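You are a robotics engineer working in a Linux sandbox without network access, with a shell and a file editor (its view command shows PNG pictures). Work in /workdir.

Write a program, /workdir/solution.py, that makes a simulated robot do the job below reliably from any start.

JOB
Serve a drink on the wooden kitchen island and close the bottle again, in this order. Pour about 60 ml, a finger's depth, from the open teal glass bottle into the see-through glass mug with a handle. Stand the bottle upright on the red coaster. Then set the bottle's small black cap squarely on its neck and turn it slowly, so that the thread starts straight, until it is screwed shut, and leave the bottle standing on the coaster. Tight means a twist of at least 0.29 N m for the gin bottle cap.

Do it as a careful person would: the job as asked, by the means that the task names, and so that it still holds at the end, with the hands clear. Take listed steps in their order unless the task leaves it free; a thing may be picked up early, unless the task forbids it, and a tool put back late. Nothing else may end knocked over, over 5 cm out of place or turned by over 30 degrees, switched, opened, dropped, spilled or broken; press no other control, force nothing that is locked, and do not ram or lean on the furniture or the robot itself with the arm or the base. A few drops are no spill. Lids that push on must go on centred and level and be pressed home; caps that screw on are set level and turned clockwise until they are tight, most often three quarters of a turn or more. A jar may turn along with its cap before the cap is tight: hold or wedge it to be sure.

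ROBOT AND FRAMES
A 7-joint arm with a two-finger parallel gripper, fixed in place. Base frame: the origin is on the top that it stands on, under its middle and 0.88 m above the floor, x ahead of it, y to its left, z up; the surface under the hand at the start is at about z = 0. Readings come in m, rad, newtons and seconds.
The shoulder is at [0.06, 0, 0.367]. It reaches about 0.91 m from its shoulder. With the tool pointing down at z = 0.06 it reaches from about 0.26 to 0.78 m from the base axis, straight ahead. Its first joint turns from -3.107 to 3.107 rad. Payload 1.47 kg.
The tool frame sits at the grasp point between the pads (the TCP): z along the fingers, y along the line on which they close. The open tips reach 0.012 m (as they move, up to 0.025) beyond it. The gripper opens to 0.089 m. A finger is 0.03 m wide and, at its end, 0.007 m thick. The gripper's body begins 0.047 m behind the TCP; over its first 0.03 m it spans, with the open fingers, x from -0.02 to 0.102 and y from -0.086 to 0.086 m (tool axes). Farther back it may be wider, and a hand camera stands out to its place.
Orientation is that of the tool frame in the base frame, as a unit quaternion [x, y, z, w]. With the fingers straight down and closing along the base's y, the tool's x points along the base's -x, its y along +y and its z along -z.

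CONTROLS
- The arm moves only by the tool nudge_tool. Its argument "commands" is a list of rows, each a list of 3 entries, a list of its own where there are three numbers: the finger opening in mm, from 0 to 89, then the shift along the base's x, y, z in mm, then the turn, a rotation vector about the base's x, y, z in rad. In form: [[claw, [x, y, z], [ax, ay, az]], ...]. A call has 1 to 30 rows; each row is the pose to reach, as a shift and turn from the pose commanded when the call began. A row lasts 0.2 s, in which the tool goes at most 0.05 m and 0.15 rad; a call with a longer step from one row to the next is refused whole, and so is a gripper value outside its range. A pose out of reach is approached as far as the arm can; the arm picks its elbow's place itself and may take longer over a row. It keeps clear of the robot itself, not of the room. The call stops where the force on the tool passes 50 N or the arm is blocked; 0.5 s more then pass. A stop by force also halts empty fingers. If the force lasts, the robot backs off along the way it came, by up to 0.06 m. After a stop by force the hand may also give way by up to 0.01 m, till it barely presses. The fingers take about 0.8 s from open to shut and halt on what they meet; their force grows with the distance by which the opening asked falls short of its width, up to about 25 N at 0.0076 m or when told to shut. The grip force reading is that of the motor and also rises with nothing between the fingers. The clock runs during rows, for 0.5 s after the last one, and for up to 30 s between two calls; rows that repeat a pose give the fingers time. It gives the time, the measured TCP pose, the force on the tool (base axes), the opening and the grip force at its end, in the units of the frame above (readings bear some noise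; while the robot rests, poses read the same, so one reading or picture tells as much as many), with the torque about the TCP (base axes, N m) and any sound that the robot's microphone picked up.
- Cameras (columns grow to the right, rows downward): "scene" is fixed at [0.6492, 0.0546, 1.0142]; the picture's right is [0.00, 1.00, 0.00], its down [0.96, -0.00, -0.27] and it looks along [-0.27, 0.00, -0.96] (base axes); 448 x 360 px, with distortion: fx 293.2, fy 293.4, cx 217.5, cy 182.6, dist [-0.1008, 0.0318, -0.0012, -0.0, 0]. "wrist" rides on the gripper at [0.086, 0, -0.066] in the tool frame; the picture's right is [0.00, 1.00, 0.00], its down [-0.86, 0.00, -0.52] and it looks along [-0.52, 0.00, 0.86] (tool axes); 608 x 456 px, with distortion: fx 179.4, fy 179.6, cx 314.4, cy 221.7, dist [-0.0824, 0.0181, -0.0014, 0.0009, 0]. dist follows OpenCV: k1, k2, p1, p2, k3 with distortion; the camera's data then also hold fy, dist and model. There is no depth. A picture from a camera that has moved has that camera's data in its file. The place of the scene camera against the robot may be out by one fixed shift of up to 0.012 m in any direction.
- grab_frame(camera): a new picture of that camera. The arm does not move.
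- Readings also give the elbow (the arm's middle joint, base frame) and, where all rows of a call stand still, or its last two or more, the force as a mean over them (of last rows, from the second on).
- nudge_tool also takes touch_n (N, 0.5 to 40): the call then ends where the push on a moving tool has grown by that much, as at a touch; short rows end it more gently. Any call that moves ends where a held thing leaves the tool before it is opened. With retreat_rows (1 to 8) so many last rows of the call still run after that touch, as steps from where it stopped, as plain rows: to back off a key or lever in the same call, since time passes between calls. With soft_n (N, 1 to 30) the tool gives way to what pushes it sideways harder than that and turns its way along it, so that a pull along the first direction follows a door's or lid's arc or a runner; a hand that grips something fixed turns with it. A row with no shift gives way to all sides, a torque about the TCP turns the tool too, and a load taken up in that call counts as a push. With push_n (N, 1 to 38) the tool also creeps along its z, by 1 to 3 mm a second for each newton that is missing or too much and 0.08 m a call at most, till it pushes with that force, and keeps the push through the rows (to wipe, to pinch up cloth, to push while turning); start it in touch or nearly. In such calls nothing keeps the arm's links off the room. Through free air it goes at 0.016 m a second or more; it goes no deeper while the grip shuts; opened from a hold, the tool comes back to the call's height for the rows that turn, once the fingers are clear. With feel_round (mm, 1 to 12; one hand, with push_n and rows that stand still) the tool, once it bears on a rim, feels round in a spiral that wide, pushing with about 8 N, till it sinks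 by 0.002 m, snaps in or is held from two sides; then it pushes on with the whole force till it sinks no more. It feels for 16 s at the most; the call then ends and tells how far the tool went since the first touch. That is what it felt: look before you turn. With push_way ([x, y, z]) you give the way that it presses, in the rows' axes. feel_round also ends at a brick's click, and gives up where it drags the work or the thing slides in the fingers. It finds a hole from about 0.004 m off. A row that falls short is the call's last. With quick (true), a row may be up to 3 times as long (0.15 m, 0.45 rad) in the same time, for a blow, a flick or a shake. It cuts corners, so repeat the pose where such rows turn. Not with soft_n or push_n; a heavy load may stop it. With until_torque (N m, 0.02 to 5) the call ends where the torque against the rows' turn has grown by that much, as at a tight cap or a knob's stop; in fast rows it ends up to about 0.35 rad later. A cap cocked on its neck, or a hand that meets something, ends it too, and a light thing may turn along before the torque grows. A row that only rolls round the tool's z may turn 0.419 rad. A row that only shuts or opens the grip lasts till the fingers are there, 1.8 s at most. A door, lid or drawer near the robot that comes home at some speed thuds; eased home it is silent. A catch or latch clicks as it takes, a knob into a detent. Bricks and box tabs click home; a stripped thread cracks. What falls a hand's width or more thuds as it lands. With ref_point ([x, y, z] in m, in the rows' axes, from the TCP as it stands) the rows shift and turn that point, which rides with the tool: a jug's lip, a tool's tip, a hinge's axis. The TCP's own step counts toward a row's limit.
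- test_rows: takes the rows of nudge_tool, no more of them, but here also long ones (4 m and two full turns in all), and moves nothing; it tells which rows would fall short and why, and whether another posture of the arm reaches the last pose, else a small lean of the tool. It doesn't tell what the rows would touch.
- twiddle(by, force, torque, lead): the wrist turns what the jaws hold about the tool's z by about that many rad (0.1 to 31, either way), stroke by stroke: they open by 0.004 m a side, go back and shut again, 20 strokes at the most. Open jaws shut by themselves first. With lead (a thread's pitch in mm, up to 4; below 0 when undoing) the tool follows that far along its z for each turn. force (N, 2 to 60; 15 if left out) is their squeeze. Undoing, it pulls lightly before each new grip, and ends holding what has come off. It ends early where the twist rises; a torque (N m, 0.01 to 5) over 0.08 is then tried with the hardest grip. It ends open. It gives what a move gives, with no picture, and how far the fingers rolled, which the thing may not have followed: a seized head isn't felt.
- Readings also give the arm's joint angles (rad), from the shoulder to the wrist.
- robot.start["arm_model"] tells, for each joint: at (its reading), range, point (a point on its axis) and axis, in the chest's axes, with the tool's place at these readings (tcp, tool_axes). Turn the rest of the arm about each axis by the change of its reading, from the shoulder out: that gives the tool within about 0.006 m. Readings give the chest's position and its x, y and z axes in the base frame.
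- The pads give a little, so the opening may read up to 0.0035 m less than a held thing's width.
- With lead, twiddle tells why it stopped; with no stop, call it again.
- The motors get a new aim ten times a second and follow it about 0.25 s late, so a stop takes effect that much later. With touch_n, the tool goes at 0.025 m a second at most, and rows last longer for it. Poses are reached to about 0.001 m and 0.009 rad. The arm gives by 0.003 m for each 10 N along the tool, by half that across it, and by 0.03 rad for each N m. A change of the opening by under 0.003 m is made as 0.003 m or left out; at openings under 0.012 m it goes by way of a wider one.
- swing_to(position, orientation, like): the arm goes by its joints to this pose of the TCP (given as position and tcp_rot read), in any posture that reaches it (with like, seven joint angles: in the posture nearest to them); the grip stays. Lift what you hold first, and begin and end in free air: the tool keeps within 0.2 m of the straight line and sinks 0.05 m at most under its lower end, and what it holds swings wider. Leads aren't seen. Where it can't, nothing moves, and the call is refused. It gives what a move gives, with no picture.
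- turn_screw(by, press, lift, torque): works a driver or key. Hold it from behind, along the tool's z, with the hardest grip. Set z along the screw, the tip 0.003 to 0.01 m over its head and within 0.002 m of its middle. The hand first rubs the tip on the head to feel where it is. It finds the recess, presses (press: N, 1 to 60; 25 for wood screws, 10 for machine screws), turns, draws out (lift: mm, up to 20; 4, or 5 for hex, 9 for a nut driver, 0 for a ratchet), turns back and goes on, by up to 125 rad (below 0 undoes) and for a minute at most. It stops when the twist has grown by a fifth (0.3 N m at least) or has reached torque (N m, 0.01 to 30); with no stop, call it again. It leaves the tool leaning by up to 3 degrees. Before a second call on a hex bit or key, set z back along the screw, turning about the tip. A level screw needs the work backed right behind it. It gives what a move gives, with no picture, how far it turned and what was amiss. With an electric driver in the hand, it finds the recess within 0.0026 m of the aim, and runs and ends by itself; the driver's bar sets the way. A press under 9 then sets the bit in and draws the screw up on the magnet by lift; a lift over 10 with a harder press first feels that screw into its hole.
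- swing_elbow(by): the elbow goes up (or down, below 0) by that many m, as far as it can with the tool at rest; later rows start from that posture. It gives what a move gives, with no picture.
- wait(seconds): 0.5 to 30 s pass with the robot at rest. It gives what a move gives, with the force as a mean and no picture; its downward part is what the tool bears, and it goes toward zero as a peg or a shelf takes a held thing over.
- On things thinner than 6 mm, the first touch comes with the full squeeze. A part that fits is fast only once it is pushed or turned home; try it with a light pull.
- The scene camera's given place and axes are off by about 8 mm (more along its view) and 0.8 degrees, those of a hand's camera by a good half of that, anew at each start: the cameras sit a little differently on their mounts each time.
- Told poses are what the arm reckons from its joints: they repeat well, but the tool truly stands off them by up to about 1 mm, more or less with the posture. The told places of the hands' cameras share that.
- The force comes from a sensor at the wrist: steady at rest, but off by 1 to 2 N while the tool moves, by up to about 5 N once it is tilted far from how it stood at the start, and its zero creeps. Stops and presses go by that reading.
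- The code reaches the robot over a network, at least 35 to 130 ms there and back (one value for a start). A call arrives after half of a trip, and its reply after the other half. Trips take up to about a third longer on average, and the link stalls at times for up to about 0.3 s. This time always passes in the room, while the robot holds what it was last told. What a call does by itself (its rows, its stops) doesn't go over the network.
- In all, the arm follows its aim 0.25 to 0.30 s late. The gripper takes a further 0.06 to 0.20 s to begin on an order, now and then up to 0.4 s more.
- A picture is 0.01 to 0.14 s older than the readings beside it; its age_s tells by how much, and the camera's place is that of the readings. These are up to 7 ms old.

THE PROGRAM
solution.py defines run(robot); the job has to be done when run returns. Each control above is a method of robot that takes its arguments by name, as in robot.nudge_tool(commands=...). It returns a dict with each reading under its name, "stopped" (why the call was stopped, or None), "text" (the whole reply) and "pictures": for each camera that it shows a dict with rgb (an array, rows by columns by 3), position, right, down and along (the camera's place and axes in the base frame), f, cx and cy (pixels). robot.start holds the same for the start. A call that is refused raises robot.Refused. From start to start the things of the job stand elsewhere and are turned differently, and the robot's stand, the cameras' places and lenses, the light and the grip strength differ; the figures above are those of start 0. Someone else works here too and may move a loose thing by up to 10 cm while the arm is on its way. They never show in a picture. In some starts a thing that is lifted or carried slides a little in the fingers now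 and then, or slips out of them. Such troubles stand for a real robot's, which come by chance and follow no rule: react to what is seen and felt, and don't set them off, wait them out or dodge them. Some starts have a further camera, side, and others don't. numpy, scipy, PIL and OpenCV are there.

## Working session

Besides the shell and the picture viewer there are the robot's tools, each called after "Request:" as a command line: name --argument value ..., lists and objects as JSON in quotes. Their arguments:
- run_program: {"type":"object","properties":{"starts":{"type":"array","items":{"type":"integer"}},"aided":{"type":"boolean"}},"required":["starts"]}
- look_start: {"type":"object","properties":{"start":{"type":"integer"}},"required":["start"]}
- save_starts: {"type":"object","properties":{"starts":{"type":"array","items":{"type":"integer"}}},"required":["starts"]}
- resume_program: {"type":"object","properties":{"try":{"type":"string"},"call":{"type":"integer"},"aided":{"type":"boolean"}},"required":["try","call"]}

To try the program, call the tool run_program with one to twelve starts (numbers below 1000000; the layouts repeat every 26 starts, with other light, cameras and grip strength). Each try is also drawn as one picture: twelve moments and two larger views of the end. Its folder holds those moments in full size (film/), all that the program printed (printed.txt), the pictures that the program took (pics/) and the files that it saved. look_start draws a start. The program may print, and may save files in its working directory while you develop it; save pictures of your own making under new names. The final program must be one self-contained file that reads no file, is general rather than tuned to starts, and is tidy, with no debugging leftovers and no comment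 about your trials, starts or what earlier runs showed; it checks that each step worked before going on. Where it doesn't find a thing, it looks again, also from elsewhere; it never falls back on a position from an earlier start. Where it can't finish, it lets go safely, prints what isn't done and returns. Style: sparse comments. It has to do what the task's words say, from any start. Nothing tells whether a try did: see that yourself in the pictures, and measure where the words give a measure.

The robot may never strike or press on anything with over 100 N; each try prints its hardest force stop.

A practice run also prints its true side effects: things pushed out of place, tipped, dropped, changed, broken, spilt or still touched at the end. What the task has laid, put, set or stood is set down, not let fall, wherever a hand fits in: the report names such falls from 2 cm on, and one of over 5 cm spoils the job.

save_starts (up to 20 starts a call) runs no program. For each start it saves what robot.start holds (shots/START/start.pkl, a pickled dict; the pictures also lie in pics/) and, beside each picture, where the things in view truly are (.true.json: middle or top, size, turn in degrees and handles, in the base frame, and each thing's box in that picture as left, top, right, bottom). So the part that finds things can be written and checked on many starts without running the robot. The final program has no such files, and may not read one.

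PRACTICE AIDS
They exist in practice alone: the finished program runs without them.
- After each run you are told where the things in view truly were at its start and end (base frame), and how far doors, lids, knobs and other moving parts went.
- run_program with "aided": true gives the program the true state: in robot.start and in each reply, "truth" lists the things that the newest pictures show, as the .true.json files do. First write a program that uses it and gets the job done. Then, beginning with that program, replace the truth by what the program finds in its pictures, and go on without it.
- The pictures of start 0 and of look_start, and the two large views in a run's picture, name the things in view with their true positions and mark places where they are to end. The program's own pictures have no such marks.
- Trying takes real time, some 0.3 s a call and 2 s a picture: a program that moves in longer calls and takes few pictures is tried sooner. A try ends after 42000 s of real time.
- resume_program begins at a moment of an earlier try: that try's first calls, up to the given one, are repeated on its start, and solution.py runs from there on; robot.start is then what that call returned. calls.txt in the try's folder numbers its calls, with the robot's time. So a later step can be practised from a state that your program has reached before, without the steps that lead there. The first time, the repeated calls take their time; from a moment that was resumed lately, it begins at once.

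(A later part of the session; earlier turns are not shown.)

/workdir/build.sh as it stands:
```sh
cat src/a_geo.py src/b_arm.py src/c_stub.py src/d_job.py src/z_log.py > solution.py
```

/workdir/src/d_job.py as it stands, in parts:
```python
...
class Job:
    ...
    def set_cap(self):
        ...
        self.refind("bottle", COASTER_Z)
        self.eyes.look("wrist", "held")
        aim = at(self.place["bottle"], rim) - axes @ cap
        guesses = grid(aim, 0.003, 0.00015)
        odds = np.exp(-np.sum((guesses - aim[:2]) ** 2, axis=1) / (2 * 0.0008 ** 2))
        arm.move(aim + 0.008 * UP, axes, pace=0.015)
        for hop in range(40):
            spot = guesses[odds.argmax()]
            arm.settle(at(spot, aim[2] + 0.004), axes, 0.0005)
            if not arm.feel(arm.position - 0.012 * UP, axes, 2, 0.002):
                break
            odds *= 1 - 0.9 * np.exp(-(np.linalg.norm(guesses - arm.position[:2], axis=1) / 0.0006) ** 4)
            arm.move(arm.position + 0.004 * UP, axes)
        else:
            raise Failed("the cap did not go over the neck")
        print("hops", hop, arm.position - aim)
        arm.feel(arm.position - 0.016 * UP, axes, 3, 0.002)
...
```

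```bash
cd /workdir; grep -v '^$' runs/017_start1/printed.txt | cut -c1-260
```

```text
== survey
 #2 nudge 1.1 [0.3564, -0.2593, 0.4422] F [-0.01, 0.02, 0.0] T [-0.01, 0.03, 0.0] w 0.0887 q [-0.69, -0.29, -0.03, 2.0, -0.01, 1.42, 2.43]  B[0.646, -0.046, 0.122] y177.0 t0 M[0.314, 0.067, 0.05] y-57.0 t0 C[0.514, 0.102, 0.003] y-146.0 t0  
 #3 nudge 2.6 [0.3565, -0.2592, 0.4417] F [0.0, 0.1, 0.4] T [-0.02, 0.0, 0.0] w 0.0887 q [-0.53, -0.29, -0.16, 2.0, -0.04, 1.42, 1.24]   
 #5 nudge 4.2 [0.356, -0.2596, 0.4422] F [-0.1, 0.0, 0.2] T [0.0, -0.01, -0.01] w 0.0887 q [-0.37, -0.3, -0.3, 2.0, -0.08, 1.43, 0.04]   
 #7 nudge 7.3 [0.3399, 0.1084, 0.4001] F [-0.4, 0.0, -0.1] T [0.0, -0.06, 0.0] w 0.0887 q [0.09, -1.14, 0.34, 2.79, 0.18, 0.95, 0.26]   
 #10 nudge 10.1 [0.6214, 0.1073, 0.3995] F [-0.2, 0.1, 0.3] T [-0.02, 0.0, 0.0] w 0.0887 q [-0.25, -0.04, 0.46, 2.08, -0.17, 0.58, 0.34]  K[0.77, 0.03, 0.012] y0.0 t0  
== take_bottle
 #13 swing 13.5 [0.6003, 0.1177, 0.3604] F [0.0, 0.0, 0.0] T [-0.01, 0.0, -0.02] w 0.0887 q [0.71, 0.67, -0.04, 1.58, -1.29, 1.87, 2.28]   
 #14 nudge 16.4 [0.6006, 0.1175, 0.1178] F [-0.2, 0.3, 0.0] T [0.01, -0.01, 0.02] w 0.0887 q [0.7, 1.23, -0.05, 1.3, -1.2, 1.77, 2.56]   
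 #17 nudge 18.0 [0.6253, 0.0327, 0.118] F [-0.3, 0.0, -0.2] T [-0.04, -0.01, 0.02] w 0.0887 q [0.58, 1.16, -0.09, 1.45, -1.29, 1.64, 2.6]   
 #20 nudge 20.1 [0.6304, 0.0055, 0.1174] F [-0.1, 0.0, -0.1] T [-0.02, -0.01, -0.01] w 0.0887 q [0.55, 1.14, -0.12, 1.5, -1.32, 1.59, 2.62]   
 #21 nudge 21.0 [0.6316, 0.0073, 0.1185] F [-0.2, -0.1, 0.0] T [0.0, -0.01, 0.03] w 0.0887 q [0.55, 1.14, -0.12, 1.49, -1.32, 1.59, 2.62]   
 #22 nudge 23.9 [0.6464, -0.0456, 0.1175] F [-0.4, -0.1, -0.1] T [-0.02, 0.0, 0.04] w 0.0887 q [0.48, 1.13, -0.17, 1.53, -1.38, 1.5, 2.63]   
 #23 nudge 25.9 [0.646, -0.0456, 0.1177] F [-0.27, 0.07, 0.19] T [-0.08, -0.07, 0.04] w 0.0813 q [0.49, 1.13, -0.17, 1.53, -1.38, 1.51, 2.64]  B[0.646, -0.046, 0.122] y178.0 t0 in[4, 0, 0]  
 #24 nudge 27.8 [0.646, -0.0457, 0.1378] F [-0.1, 0.2, -6.7] T [0.0, 0.0, 0.0] w 0.0813 q [0.49, 1.07, -0.17, 1.57, -1.38, 1.51, 2.62]  B[0.646, -0.046, 0.142] y178.0 t0 in[4, 0, 0]  
== pour
 #26 nudge 30.2 [0.6456, -0.0459, 0.2701] F [-0.2, -0.1, -6.9] T [-0.04, -0.01, 0.04] w 0.0813 q [0.51, 0.74, -0.18, 1.75, -1.42, 1.53, 2.47]  B[0.646, -0.047, 0.274] y178.0 t0 in[4, 0, 1]  
 #27 nudge 34.5 [0.3487, 0.2043, 0.2402] F [-0.2, -0.2, -6.8] T [-0.13, -0.08, -0.04] w 0.0813 q [0.6, 1.06, -0.02, 1.17, 0.06, 2.48, 2.28]  B[0.35, 0.201, 0.242] y95.0 t51 in[4, -1, 1]  
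 #31 nudge 36.9 [0.2606, 0.1807, 0.2397] F [0.3, 0.0, -7.0] T [-0.16, -0.02, -0.02] w 0.0813 q [0.6, 0.77, -0.02, 1.72, 0.18, 2.22, 2.33]  B[0.262, 0.178, 0.242] y87.0 t52 in[4, 0, 0]  
 #32 nudge 38.5 [0.2605, 0.1809, 0.1646] F [0.1, 0.1, -6.7] T [-0.13, -0.07, -0.01] w 0.0813 q [0.6, 0.95, -0.03, 1.66, 0.18, 2.1, 2.31]  B[0.262, 0.178, 0.167] y88.0 t52 in[4, 0, 0]  
 #35 nudge 41.0 [0.2609, 0.1809, 0.2711] F [0.1, 0.0, -6.8] T [-0.14, -0.06, -0.05] w 0.0813 q [0.61, 0.7, -0.04, 1.73, 0.18, 2.27, 2.33]  B[0.262, 0.178, 0.273] y88.0 t52 in[4, 0, 0]  
== stand_bottle
 #36 nudge 45.5 [0.4781, 0.1955, 0.2693] F [0.0, -0.2, -6.9] T [-0.03, -0.02, -0.01] w 0.0805 q [0.95, 0.7, 0.01, 1.77, -1.09, 1.92, 2.56]  B[0.478, 0.195, 0.268] y-175.0 t1 in[-1, 0, 0]  
 #40 nudge 49.2 [0.5134, 0.1024, 0.1436] F [-0.3, -0.3, -6.6] T [0.01, 0.0, 0.05] w 0.0805 q [0.8, 0.93, -0.04, 1.82, -1.19, 1.7, 2.78]  B[0.514, 0.102, 0.143] y-175.0 t2 in[-1, 0, 1]  
 #41 nudge 50.1 [0.5146, 0.1018, 0.1409] F [-0.1, 0.2, -6.6] T [0.0, 0.0, 0.0] w 0.0805 q [0.79, 0.93, -0.04, 1.82, -1.19, 1.69, 2.77]  B[0.515, 0.102, 0.14] y-175.0 t1 in[-1, 0, 0]  
 #42 nudge 52.0 [0.5139, 0.1026, 0.1287] F [-0.1, -0.5, -5.6] T [-0.04, 0.0, -0.01] w 0.0805 q [0.79, 0.96, -0.04, 1.8, -1.18, 1.69, 2.78]  B[0.514, 0.102, 0.128] y-174.0 t1 in[-1, 0, 1] stopped in row 6: the force on the tool changed by as much as was aske 
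 #43 nudge 53.5 [0.5139, 0.1026, 0.1287] F [-0.3, -0.23, -1.35] T [-0.06, -0.02, 0.02] w 0.0887 q [0.79, 0.97, -0.04, 1.8, -1.18, 1.69, 2.79]  B[0.515, 0.101, 0.128] y-175.0 t0 in[-1, 0, 2]  
 #44 nudge 55.4 [0.4922, 0.1581, 0.1289] F [-0.1, 0.1, -0.2] T [-0.03, -0.02, 0.01] w 0.0887 q [0.87, 1.02, 0.0, 1.69, -1.11, 1.78, 2.75]   
 #45 nudge 56.7 [0.4517, 0.2603, 0.1288] F [-0.1, -0.2, -0.2] T [-0.03, -0.01, 0.02] w 0.0887 q [1.03, 1.17, 0.04, 1.37, -1.0, 1.96, 2.67]   
 #48 nudge 58.9 [0.4522, 0.2611, 0.361] F [-0.2, 0.1, -0.2] T [-0.03, -0.01, 0.02] w 0.0887 q [1.05, 0.65, 0.04, 1.6, -1.1, 2.11, 2.38]   
== set_cap
 #49 swing 62.2 [0.6398, 0.0877, 0.4001] F [-0.2, -0.1, -0.2] T [0.0, -0.03, 0.01] w 0.0887 q [0.22, 0.01, -0.05, 2.03, -0.16, 0.58, 0.28]   
 #52 nudge 66.2 [0.7711, 0.0303, 0.091] F [-0.2, -0.2, 0.0] T [0.01, -0.02, 0.0] w 0.06 q [0.04, 1.01, 0.0, 1.26, -0.01, 0.67, 0.0]   
 #55 nudge 67.6 [0.769, 0.0302, 0.0539] F [-0.7, -0.1, -0.7] T [0.01, -0.08, 0.0] w 0.06 q [0.04, 1.08, 0.0, 1.24, -0.0, 0.62, -0.0]   
 #56 nudge 70.5 [0.7697, 0.0301, 0.0277] F [0.0, -0.2, 0.0] T [0.03, 0.01, 0.01] w 0.06 q [0.04, 1.14, 0.0, 1.2, -0.0, 0.59, 0.01]   
 #59 nudge 72.3 [0.7699, 0.0302, 0.028] F [-0.11, -0.18, 0.13] T [0.0, 0.01, 0.0] w 0.034 q [0.04, 1.14, 0.0, 1.2, -0.0, 0.59, 0.01]  K[0.77, 0.029, 0.012] y0.0 t0 in[-3, 1, 16]  
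 #61 nudge 74.2 [0.7697, 0.0302, 0.0473] F [-0.4, -0.2, 0.0] T [0.04, -0.06, 0.01] w 0.034 q [0.04, 1.1, 0.0, 1.23, -0.0, 0.61, -0.0]  K[0.77, 0.029, 0.031] y0.0 t0 in[-3, 1, 16]  
 #63 nudge 77.0 [0.7693, 0.0296, 0.3103] F [-0.3, -0.1, 0.0] T [0.01, -0.05, 0.0] w 0.034 q [0.04, 0.73, 0.0, 1.1, -0.0, 1.11, 0.01]  K[0.77, 0.029, 0.294] y0.0 t0 in[-3, 1, 16]  
 #64 nudge 79.9 [0.4764, 0.0923, 0.3091] F [-0.1, -0.2, -0.1] T [0.02, -0.01, 0.0] w 0.034 q [0.12, -0.26, 0.09, 2.42, 0.04, 0.78, -0.03]  K[0.477, 0.092, 0.293] y10.0 t0 in[-3, 0, 16]  
 #65 nudge 80.8 [0.4804, 0.0934, 0.2927] F [-0.1, -0.4, 0.1] T [0.06, -0.01, 0.01] w 0.034 q [0.12, -0.22, 0.1, 2.44, 0.02, 0.72, -0.02]  K[0.481, 0.093, 0.277] y10.0 t0 in[-3, 0, 15]  
 #69 nudge 82.6 [0.5147, 0.1012, 0.2841] F [-0.3, -0.1, 0.1] T [0.02, -0.04, 0.0] w 0.034 q [0.12, -0.09, 0.1, 2.33, 0.02, 0.7, -0.02]  K[0.515, 0.101, 0.268] y10.0 t0 in[-3, 0, 16]  
 #70 nudge 83.4 [0.515, 0.1011, 0.281] F [0.0, -0.2, -0.2] T [0.02, 0.0, 0.01] w 0.034 q [0.12, -0.08, 0.1, 2.34, 0.02, 0.69, -0.02]  K[0.515, 0.101, 0.265] y10.0 t0 in[-3, 0, 16]  
 #71 nudge 85.1 [0.515, 0.1013, 0.2768] F [-0.2, -0.3, 0.5] T [0.05, -0.03, 0.01] w 0.034 q [0.12, -0.08, 0.1, 2.34, 0.01, 0.68, -0.01]  B[0.515, 0.101, 0.127] y-174.0 t0 K[0.515, 0.101, 0.261] y10.0 t0 in[-3, 0, 15] stopped in row 5: the force on the tool cha
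 #72 nudge 86.0 [0.5151, 0.1011, 0.2811] F [-0.1, -0.1, -0.2] T [0.0, -0.02, 0.0] w 0.034 q [0.12, -0.08, 0.1, 2.34, 0.0, 0.69, 0.0]  K[0.515, 0.101, 0.265] y10.0 t1 in[-3, 0, 16]  
 #73 nudge 86.9 [0.5139, 0.1008, 0.2807] F [-0.1, -0.2, 0.1] T [0.01, -0.01, 0.0] w 0.034 q [0.12, -0.09, 0.1, 2.34, 0.02, 0.69, -0.01]  K[0.514, 0.1, 0.265] y10.0 t0 in[-3, 1, 15]  
 #74 nudge 87.8 [0.5155, 0.1, 0.2808] F [0.2, -0.2, -0.1] T [0.02, 0.03, 0.0] w 0.034 q [0.12, -0.08, 0.1, 2.33, 0.02, 0.69, -0.01]  K[0.516, 0.1, 0.265] y10.0 t0 in[-3, 0, 16]  
 #75 nudge 88.7 [0.5138, 0.1007, 0.2805] F [0.0, -0.3, 0.0] T [0.05, 0.0, 0.01] w 0.034 q [0.12, -0.09, 0.1, 2.34, 0.02, 0.69, -0.01]  K[0.514, 0.1, 0.265] y10.0 t0 in[-3, 1, 15]  
 #76 nudge 89.6 [0.5152, 0.1011, 0.2808] F [-0.1, -0.2, 0.0] T [0.04, -0.02, 0.0] w 0.034 q [0.12, -0.08, 0.1, 2.34, 0.01, 0.69, -0.01]  K[0.515, 0.101, 0.265] y10.0 t0 in[-3, 0, 15]  
 #77 nudge 91.1 [0.5151, 0.1011, 0.277] F [0.1, -0.2, 0.6] T [0.02, 0.01, 0.0] w 0.034 q [0.12, -0.08, 0.1, 2.34, 0.02, 0.68, -0.01]  B[0.515, 0.101, 0.127] y-175.0 t0 K[0.515, 0.101, 0.261] y10.0 t0 in[-3, 0, 16] stopped in row 4: the force on the tool change
 #78 nudge 92.0 [0.5152, 0.1011, 0.2811] F [-0.3, -0.2, 0.1] T [0.02, -0.05, 0.01] w 0.034 q [0.12, -0.08, 0.1, 2.34, 0.01, 0.69, -0.0]  K[0.515, 0.101, 0.265] y10.0 t0 in[-3, 0, 16]  
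 #79 nudge 92.9 [0.5147, 0.0998, 0.2806] F [0.0, -0.2, 0.0] T [0.01, 0.0, 0.0] w 0.034 q [0.12, -0.08, 0.1, 2.33, 0.01, 0.7, -0.01]  K[0.515, 0.099, 0.265] y10.0 t1 in[-3, 1, 15]  
 #80 nudge 93.9 [0.5138, 0.1006, 0.28] F [-0.1, -0.1, -0.1] T [0.01, -0.03, 0.01] w 0.034 q [0.12, -0.09, 0.1, 2.35, 0.0, 0.67, -0.0]  K[0.514, 0.1, 0.264] y10.0 t1 in[-3, 1, 16]  
 #81 nudge 94.8 [0.5144, 0.1005, 0.2815] F [-0.3, -0.3, -0.1] T [0.04, -0.05, 0.01] w 0.034 q [0.12, -0.09, 0.1, 2.34, 0.02, 0.69, -0.02]  K[0.514, 0.1, 0.265] y10.0 t0 in[-4, 0, 16]  
 #82 nudge 95.6 [0.5152, 0.1011, 0.2801] F [-0.1, -0.3, 0.1] T [0.03, -0.01, 0.01] w 0.034 q [0.12, -0.08, 0.1, 2.34, 0.02, 0.69, -0.01]  K[0.515, 0.1, 0.264] y10.0 t0 in[-4, 1, 16]  
 #83 nudge 97.2 [0.5153, 0.1007, 0.2768] F [-0.3, -0.2, 0.4] T [0.04, -0.03, 0.01] w 0.034 q [0.12, -0.08, 0.1, 2.34, 0.02, 0.68, -0.01]  K[0.515, 0.1, 0.261] y10.0 t0 in[-4, 1, 15] stopped in row 5: the force on the tool changed by as much as was aske 
 #84 nudge 98.1 [0.5146, 0.1007, 0.2814] F [-0.1, -0.2, -0.2] T [0.03, -0.02, 0.01] w 0.034 q [0.12, -0.09, 0.1, 2.34, 0.0, 0.69, -0.0]  K[0.515, 0.1, 0.265] y10.0 t0 in[-3, 1, 16]  
 #85 nudge 99.0 [0.5148, 0.1006, 0.2803] F [-0.4, -0.4, -0.2] T [0.05, -0.06, 0.0] w 0.034 q [0.12, -0.08, 0.1, 2.34, 0.01, 0.69, -0.0]  K[0.515, 0.1, 0.264] y10.0 t0 in[-3, 1, 16]  
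 #86 nudge 99.9 [0.5138, 0.1003, 0.2799] F [0.0, -0.2, 0.1] T [0.02, 0.0, 0.0] w 0.034 q [0.12, -0.09, 0.1, 2.34, 0.02, 0.69, -0.02]  K[0.514, 0.1, 0.264] y10.0 t0 in[-3, 0, 16]  
 #87 nudge 100.9 [0.5148, 0.1008, 0.2812] F [-0.1, -0.2, -0.1] T [0.03, -0.01, 0.01] w 0.034 q [0.12, -0.09, 0.1, 2.34, 0.02, 0.69, -0.01]  K[0.515, 0.1, 0.265] y10.0 t0 in[-3, 1, 16]  
 #88 nudge 101.8 [0.5146, 0.1008, 0.2809] F [-0.2, -0.3, -0.1] T [0.03, -0.03, 0.0] w 0.034 q [0.12, -0.09, 0.1, 2.34, 0.0, 0.69, -0.01]  K[0.515, 0.1, 0.265] y11.0 t0 in[-3, 1, 16]  
 #89 nudge 103.4 [0.5146, 0.1005, 0.2768] F [0.1, -0.5, 0.8] T [0.09, 0.03, 0.01] w 0.034 q [0.12, -0.08, 0.1, 2.34, 0.02, 0.68, -0.01]  K[0.515, 0.1, 0.261] y10.0 t0 in[-3, 1, 16] stopped in row 5: the force on the tool changed by as much as was aske 
 #90 nudge 104.3 [0.5144, 0.1007, 0.2809] F [-0.1, -0.4, 0.0] T [0.05, -0.01, 0.01] w 0.034 q [0.12, -0.09, 0.1, 2.34, 0.02, 0.69, -0.01]  K[0.515, 0.1, 0.265] y10.0 t0 in[-3, 1, 16]  
 #91 nudge 105.2 [0.514, 0.1019, 0.2808] F [-0.1, -0.4, 0.0] T [0.06, -0.01, 0.02] w 0.034 q [0.12, -0.09, 0.1, 2.34, 0.0, 0.69, 0.0]  K[0.514, 0.101, 0.265] y10.0 t0 in[-3, 1, 15]  
 #92 nudge 106.1 [0.5144, 0.1007, 0.2808] F [0.0, -0.1, -0.1] T [0.0, -0.01, -0.01] w 0.034 q [0.12, -0.09, 0.1, 2.34, 0.02, 0.69, -0.01]  K[0.515, 0.1, 0.265] y10.0 t0 in[-3, 1, 16]  
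 #93 nudge 107.0 [0.5141, 0.1019, 0.2807] F [0.0, -0.3, 0.1] T [0.04, 0.01, 0.01] w 0.034 q [0.12, -0.09, 0.1, 2.34, 0.02, 0.69, -0.01]  K[0.514, 0.101, 0.265] y10.0 t0 in[-3, 1, 15]  
 #94 nudge 107.9 [0.5134, 0.1001, 0.2804] F [-0.2, 0.2, 0.1] T [-0.02, -0.02, 0.0] w 0.034 q [0.12, -0.09, 0.1, 2.34, 0.02, 0.69, -0.01]  K[0.514, 0.1, 0.265] y10.0 t0 in[-3, 0, 15]  
 #95 nudge 109.5 [0.514, 0.1006, 0.2769] F [-0.3, -0.2, 0.5] T [0.03, -0.03, 0.01] w 0.034 q [0.12, -0.08, 0.1, 2.35, 0.02, 0.68, -0.01]  K[0.514, 0.1, 0.261] y10.0 t0 in[-3, 1, 16] stopped in row 5: the force on the tool changed by as much as was aske 
 #96 nudge 110.5 [0.5136, 0.1007, 0.2808] F [-0.2, -0.3, -0.2] T [0.04, -0.03, 0.01] w 0.034 q [0.12, -0.09, 0.1, 2.34, 0.0, 0.69, -0.0]  K[0.514, 0.1, 0.265] y10.0 t0 in[-3, 1, 16]  
 #97 nudge 111.4 [0.5141, 0.1018, 0.2811] F [0.0, 0.1, -0.1] T [-0.02, -0.01, 0.0] w 0.034 q [0.12, -0.09, 0.1, 2.34, 0.02, 0.69, -0.01]  K[0.515, 0.101, 0.265] y10.0 t0 in[-3, 1, 16]  
 #98 nudge 112.3 [0.5148, 0.1007, 0.2809] F [0.0, -0.1, 0.1] T [0.01, 0.0, 0.01] w 0.034 q [0.12, -0.09, 0.1, 2.34, 0.02, 0.69, -0.01]  K[0.515, 0.1, 0.265] y10.0 t0 in[-3, 1, 16]  
 #99 nudge 113.4 [0.5145, 0.1018, 0.2794] F [-0.4, -0.4, -0.1] T [0.05, -0.07, 0.01] w 0.034 q [0.12, -0.08, 0.1, 2.34, 0.0, 0.68, 0.0]  K[0.515, 0.101, 0.264] y10.0 t0 in[-3, 1, 15]  
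 #100 nudge 114.3 [0.5143, 0.1016, 0.2818] F [-0.1, -0.2, -0.1] T [0.03, -0.02, 0.0] w 0.034 q [0.12, -0.09, 0.1, 2.34, 0.02, 0.69, -0.01]  K[0.514, 0.101, 0.266] y10.0 t0 in[-4, 1, 15]  
 #101 nudge 116.4 [0.5137, 0.1015, 0.2689] F [-0.1, -0.1, 0.0] T [0.0, -0.01, 0.01] w 0.034 q [0.12, -0.07, 0.1, 2.36, 0.01, 0.65, -0.01]  K[0.514, 0.101, 0.253] y10.0 t0 in[-3, 1, 16]  
hops 5 [-0.00101151  0.00056404 -0.0078    ]
 #102 nudge 118.5 [0.5136, 0.1014, 0.2595] F [0.0, -0.1, 0.5] T [0.02, 0.01, 0.0] w 0.034 q [0.12, -0.05, 0.1, 2.37, 0.01, 0.62, -0.01]  B[0.514, 0.101, 0.127] y-174.0 t0 K[0.514, 0.101, 0.243] y10.0 t0 in[-3, 1, 16] stopped in row 7: the force on the tool cha
sunk [-0.00111151  0.00046404 -0.0172    ]
 #103 nudge 120.0 [0.5137, 0.1014, 0.2594] F [-0.1, -0.25, 0.19] T [0.04, -0.04, 0.01] w 0.0553 q [0.12, -0.05, 0.1, 2.37, 0.01, 0.62, -0.01]   
 #104 nudge 121.3 [0.5139, 0.1015, 0.2997] F [-0.2, -0.2, 0.0] T [0.03, -0.02, 0.0] w 0.0553 q [0.12, -0.11, 0.1, 2.31, 0.0, 0.75, -0.0]   
== screw_cap
 #105 nudge 122.4 [0.514, 0.1013, 0.2997] F [0.1, -0.4, 0.2] T [0.07, 0.01, 0.01] w 0.0553 q [0.12, 0.02, 0.1, 2.1, 0.0, 1.02, -0.0]   
 #107 nudge 125.0 [0.5139, 0.1012, 0.2995] F [-0.1, -0.5, -0.2] T [0.08, -0.03, 0.0] w 0.0553 q [0.1, 0.02, 0.12, 2.1, 0.0, 1.03, -2.7]   
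 #108 nudge 125.9 [0.5141, 0.1016, 0.2852] F [0.1, -0.5, 0.0] T [0.08, 0.0, 0.0] w 0.0553 q [0.1, 0.03, 0.12, 2.13, 0.0, 0.97, -2.7]   
 #110 nudge 127.0 [0.5135, 0.1018, 0.2579] F [-0.1, -0.4, -0.1] T [0.06, -0.02, 0.0] w 0.0553 q [0.1, 0.07, 0.12, 2.17, -0.02, 0.91, -2.68]   
 #111 nudge 127.9 [0.5142, 0.1008, 0.2565] F [-0.1, -0.1, 0.2] T [0.01, -0.01, -0.01] w 0.0553 q [0.1, 0.07, 0.12, 2.17, -0.01, 0.9, -2.69]   
 #112 nudge 128.8 [0.5135, 0.1021, 0.2564] F [0.0, -0.2, 0.3] T [0.03, 0.01, 0.0] w 0.0553 q [0.1, 0.07, 0.12, 2.17, -0.01, 0.9, -2.7]   
 #113 nudge 129.7 [0.5137, 0.101, 0.2571] F [-0.1, -0.1, 0.1] T [0.02, -0.01, 0.0] w 0.0553 q [0.1, 0.06, 0.12, 2.18, -0.02, 0.89, -2.69]   
 #114 nudge 131.2 [0.5138, 0.1011, 0.2572] F [-0.09, 0.02, 0.21] T [0.05, 0.0, -0.02] w 0.034 q [0.1, 0.06, 0.12, 2.18, -0.01, 0.89, -2.69]  K[0.513, 0.101, 0.243] y10.0 t0 in[1, 0, 14]  
 #115 nudge 133.1 [0.5148, 0.1014, 0.2572] F [-1.1, -0.01, 4.5] T [0.05, 0.04, 0.0] w 0.034 q [0.1, 0.07, 0.12, 2.18, -0.01, 0.89, -2.69]  K[0.514, 0.101, 0.243] y11.0 t0 in[1, -1, 14]  
 #116 nudge 139.5 [0.5146, 0.101, 0.2563] F [-1.0, -0.5, 4.9] T [-0.07, 0.27, 0.01] w 0.034 q [0.14, 0.08, 0.08, 2.17, -0.02, 0.91, -1.28]  B[0.515, 0.101, 0.127] y-176.0 t0 K[0.515, 0.101, 0.243] y-69.0 t0 in[0, 0, 13]  
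 #117 nudge 144.3 [0.5157, 0.1017, 0.255] F [-1.1, 0.0, 4.7] T [0.14, 0.02, 0.04] w 0.034 q [0.21, 0.08, 0.01, 2.17, 0.01, 0.9, 0.69]  B[0.516, 0.101, 0.127] y-178.0 t0 C[0.515, 0.102, 0.003] y-146.0 t0 K[0.516, 0.101, 0.241] y177.0 t0 in[1, 1, 14]  
 #118 nudge 149.1 [0.5159, 0.1008, 0.2543] F [0.6, -0.3, 6.0] T [-0.03, 0.01, 0.06] w 0.034 q [0.26, 0.07, -0.05, 2.18, 0.0, 0.87, 2.29]  B[0.516, 0.1, 0.127] y149.0 t0 C[0.515, 0.102, 0.003] y-147.0 t0 K[0.516, 0.1, 0.241] y86.0 t0 in[1, 0, 13]  
drop 0.002899999999999958
 #119 nudge 151.2 [0.516, 0.1005, 0.2541] F [0.06, -0.14, 0.11] T [0.01, -0.01, 0.0] w 0.0887 q [0.26, 0.07, -0.05, 2.18, 0.01, 0.88, 2.29]  B[0.517, 0.1, 0.127] y149.0 t0 K[0.517, 0.1, 0.241] y86.0 t0 in[0, -1, 13]  
== tighten
 #120 nudge 154.1 [0.5141, 0.1007, 0.2505] F [-0.2, -0.2, 0.1] T [0.02, -0.03, 0.0] w 0.0887 q [0.12, 0.07, 0.1, 2.2, 0.0, 0.86, -1.5]   
 #121 nudge 155.0 [0.5139, 0.102, 0.2203] F [-0.1, -0.3, 0.2] T [0.04, -0.02, -0.01] w 0.0887 q [0.12, 0.13, 0.1, 2.22, -0.01, 0.79, -1.48]   
 #122 nudge 157.5 [0.5137, 0.1017, 0.206] F [-0.2, 0.1, 0.7] T [-0.01, -0.01, 0.01] w 0.0887 q [0.13, 0.16, 0.1, 2.23, -0.02, 0.76, -1.47]  stopped in row 9: the force on the tool changed by as much as was aske 
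palm [0.5137 0.1017 0.206 ]
 #123 nudge 158.8 [0.5156, 0.1016, 0.2056] F [-2.3, -0.2, 14.4] T [0.02, -0.07, 0.0] w 0.0887 q [0.13, 0.16, 0.1, 2.23, -0.03, 0.75, -1.47]  B[0.518, 0.1, 0.127] y149.0 t0 K[0.518, 0.1, 0.241] y86.0 t0 in[-2, 2, -35]  
 #124 nudge 160.1 [0.5157, 0.1018, 0.2053] F [-3.3, -0.4, 26.7] T [-0.04, -0.16, -0.01] w 0.0887 q [0.12, 0.16, 0.1, 2.23, -0.02, 0.75, -1.48]   
 #125 nudge 161.4 [0.5151, 0.102, 0.2051] F [-2.8, -0.9, 37.1] T [-0.03, -0.19, 0.0] w 0.0887 q [0.12, 0.16, 0.1, 2.22, -0.02, 0.75, -1.47]  K[0.518, 0.1, 0.24] y86.0 t0 in[-2, 3, -35]  
 #126 nudge 162.7 [0.5149, 0.1019, 0.2051] F [-0.4, -0.1, 36.1] T [-0.06, -0.11, 0.01] w 0.0887 q [0.12, 0.16, 0.1, 2.22, -0.02, 0.76, -1.47]   
 #127 nudge 164.0 [0.5142, 0.1017, 0.2052] F [1.9, 0.6, 35.4] T [-0.06, -0.03, 0.0] w 0.0887 q [0.12, 0.16, 0.1, 2.22, -0.02, 0.76, -1.47]  K[0.517, 0.1, 0.24] y86.0 t0 in[-2, 3, -35]  
 #128 nudge 165.3 [0.5141, 0.1018, 0.2052] F [1.3, 0.8, 35.3] T [-0.07, -0.11, 0.21] w 0.0887 q [0.14, 0.16, 0.09, 2.22, -0.02, 0.76, -1.34]  B[0.517, 0.1, 0.127] y148.0 t0 K[0.517, 0.1, 0.24] y79.0 t0 in[-2, 3, -35]  
 #129 nudge 166.7 [0.5139, 0.1017, 0.2051] F [3.0, 0.4, 35.0] T [-0.09, -0.03, 0.23] w 0.0887 q [0.15, 0.16, 0.07, 2.22, -0.01, 0.76, -1.2]  B[0.517, 0.099, 0.127] y146.0 t0 K[0.517, 0.099, 0.24] y70.0 t0 in[-2, 3, -35]  
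 #130 nudge 168.0 [0.5137, 0.1013, 0.205] F [0.5, -1.7, 36.4] T [0.01, -0.14, 0.44] w 0.0887 q [0.16, 0.16, 0.06, 2.22, -0.01, 0.77, -1.05]  B[0.516, 0.098, 0.127] y141.0 t0 K[0.516, 0.098, 0.24] y62.0 t0 in[-3, 3, -35]  
 #131 nudge 169.9 [0.5137, 0.1016, 0.2057] F [0.0, -0.5, 0.9] T [0.05, -0.01, 0.0] w 0.0887 q [0.17, 0.16, 0.06, 2.22, -0.01, 0.77, -1.03]  B[0.516, 0.098, 0.127] y140.0 t0 K[0.516, 0.099, 0.24] y61.0 t0 in[-2, 3, -34]  
 #132 nudge 171.9 [0.5138, 0.1018, 0.3196] F [0.0, -0.1, -0.2] T [0.01, 0.0, 0.0] w 0.0887 q [0.16, -0.0, 0.06, 2.07, -0.0, 1.08, -1.04]  K[0.516, 0.098, 0.24] y61.0 t0  
```

View /workdir/runs/017_start1/film.png

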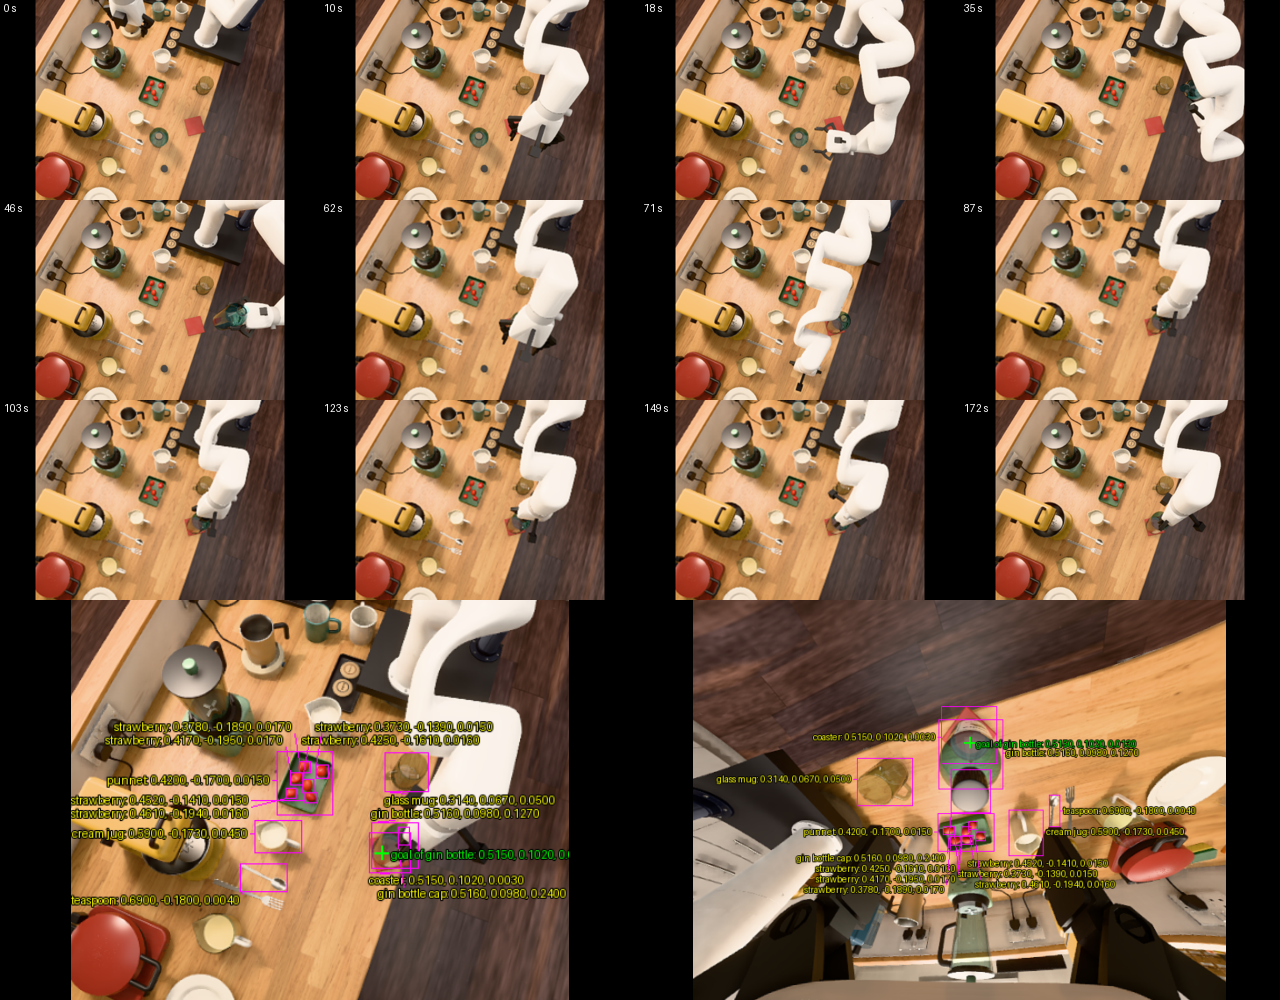

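```bash
cd /workdir && sed -i 's/arm.settle(at(spot, aim\[2\] + 0.004), axes, 0.0005)/arm.move(at(spot, aim[2] + 0.004), axes)/' src/d_job.py && sh build.sh
```

```text
(no output)
```

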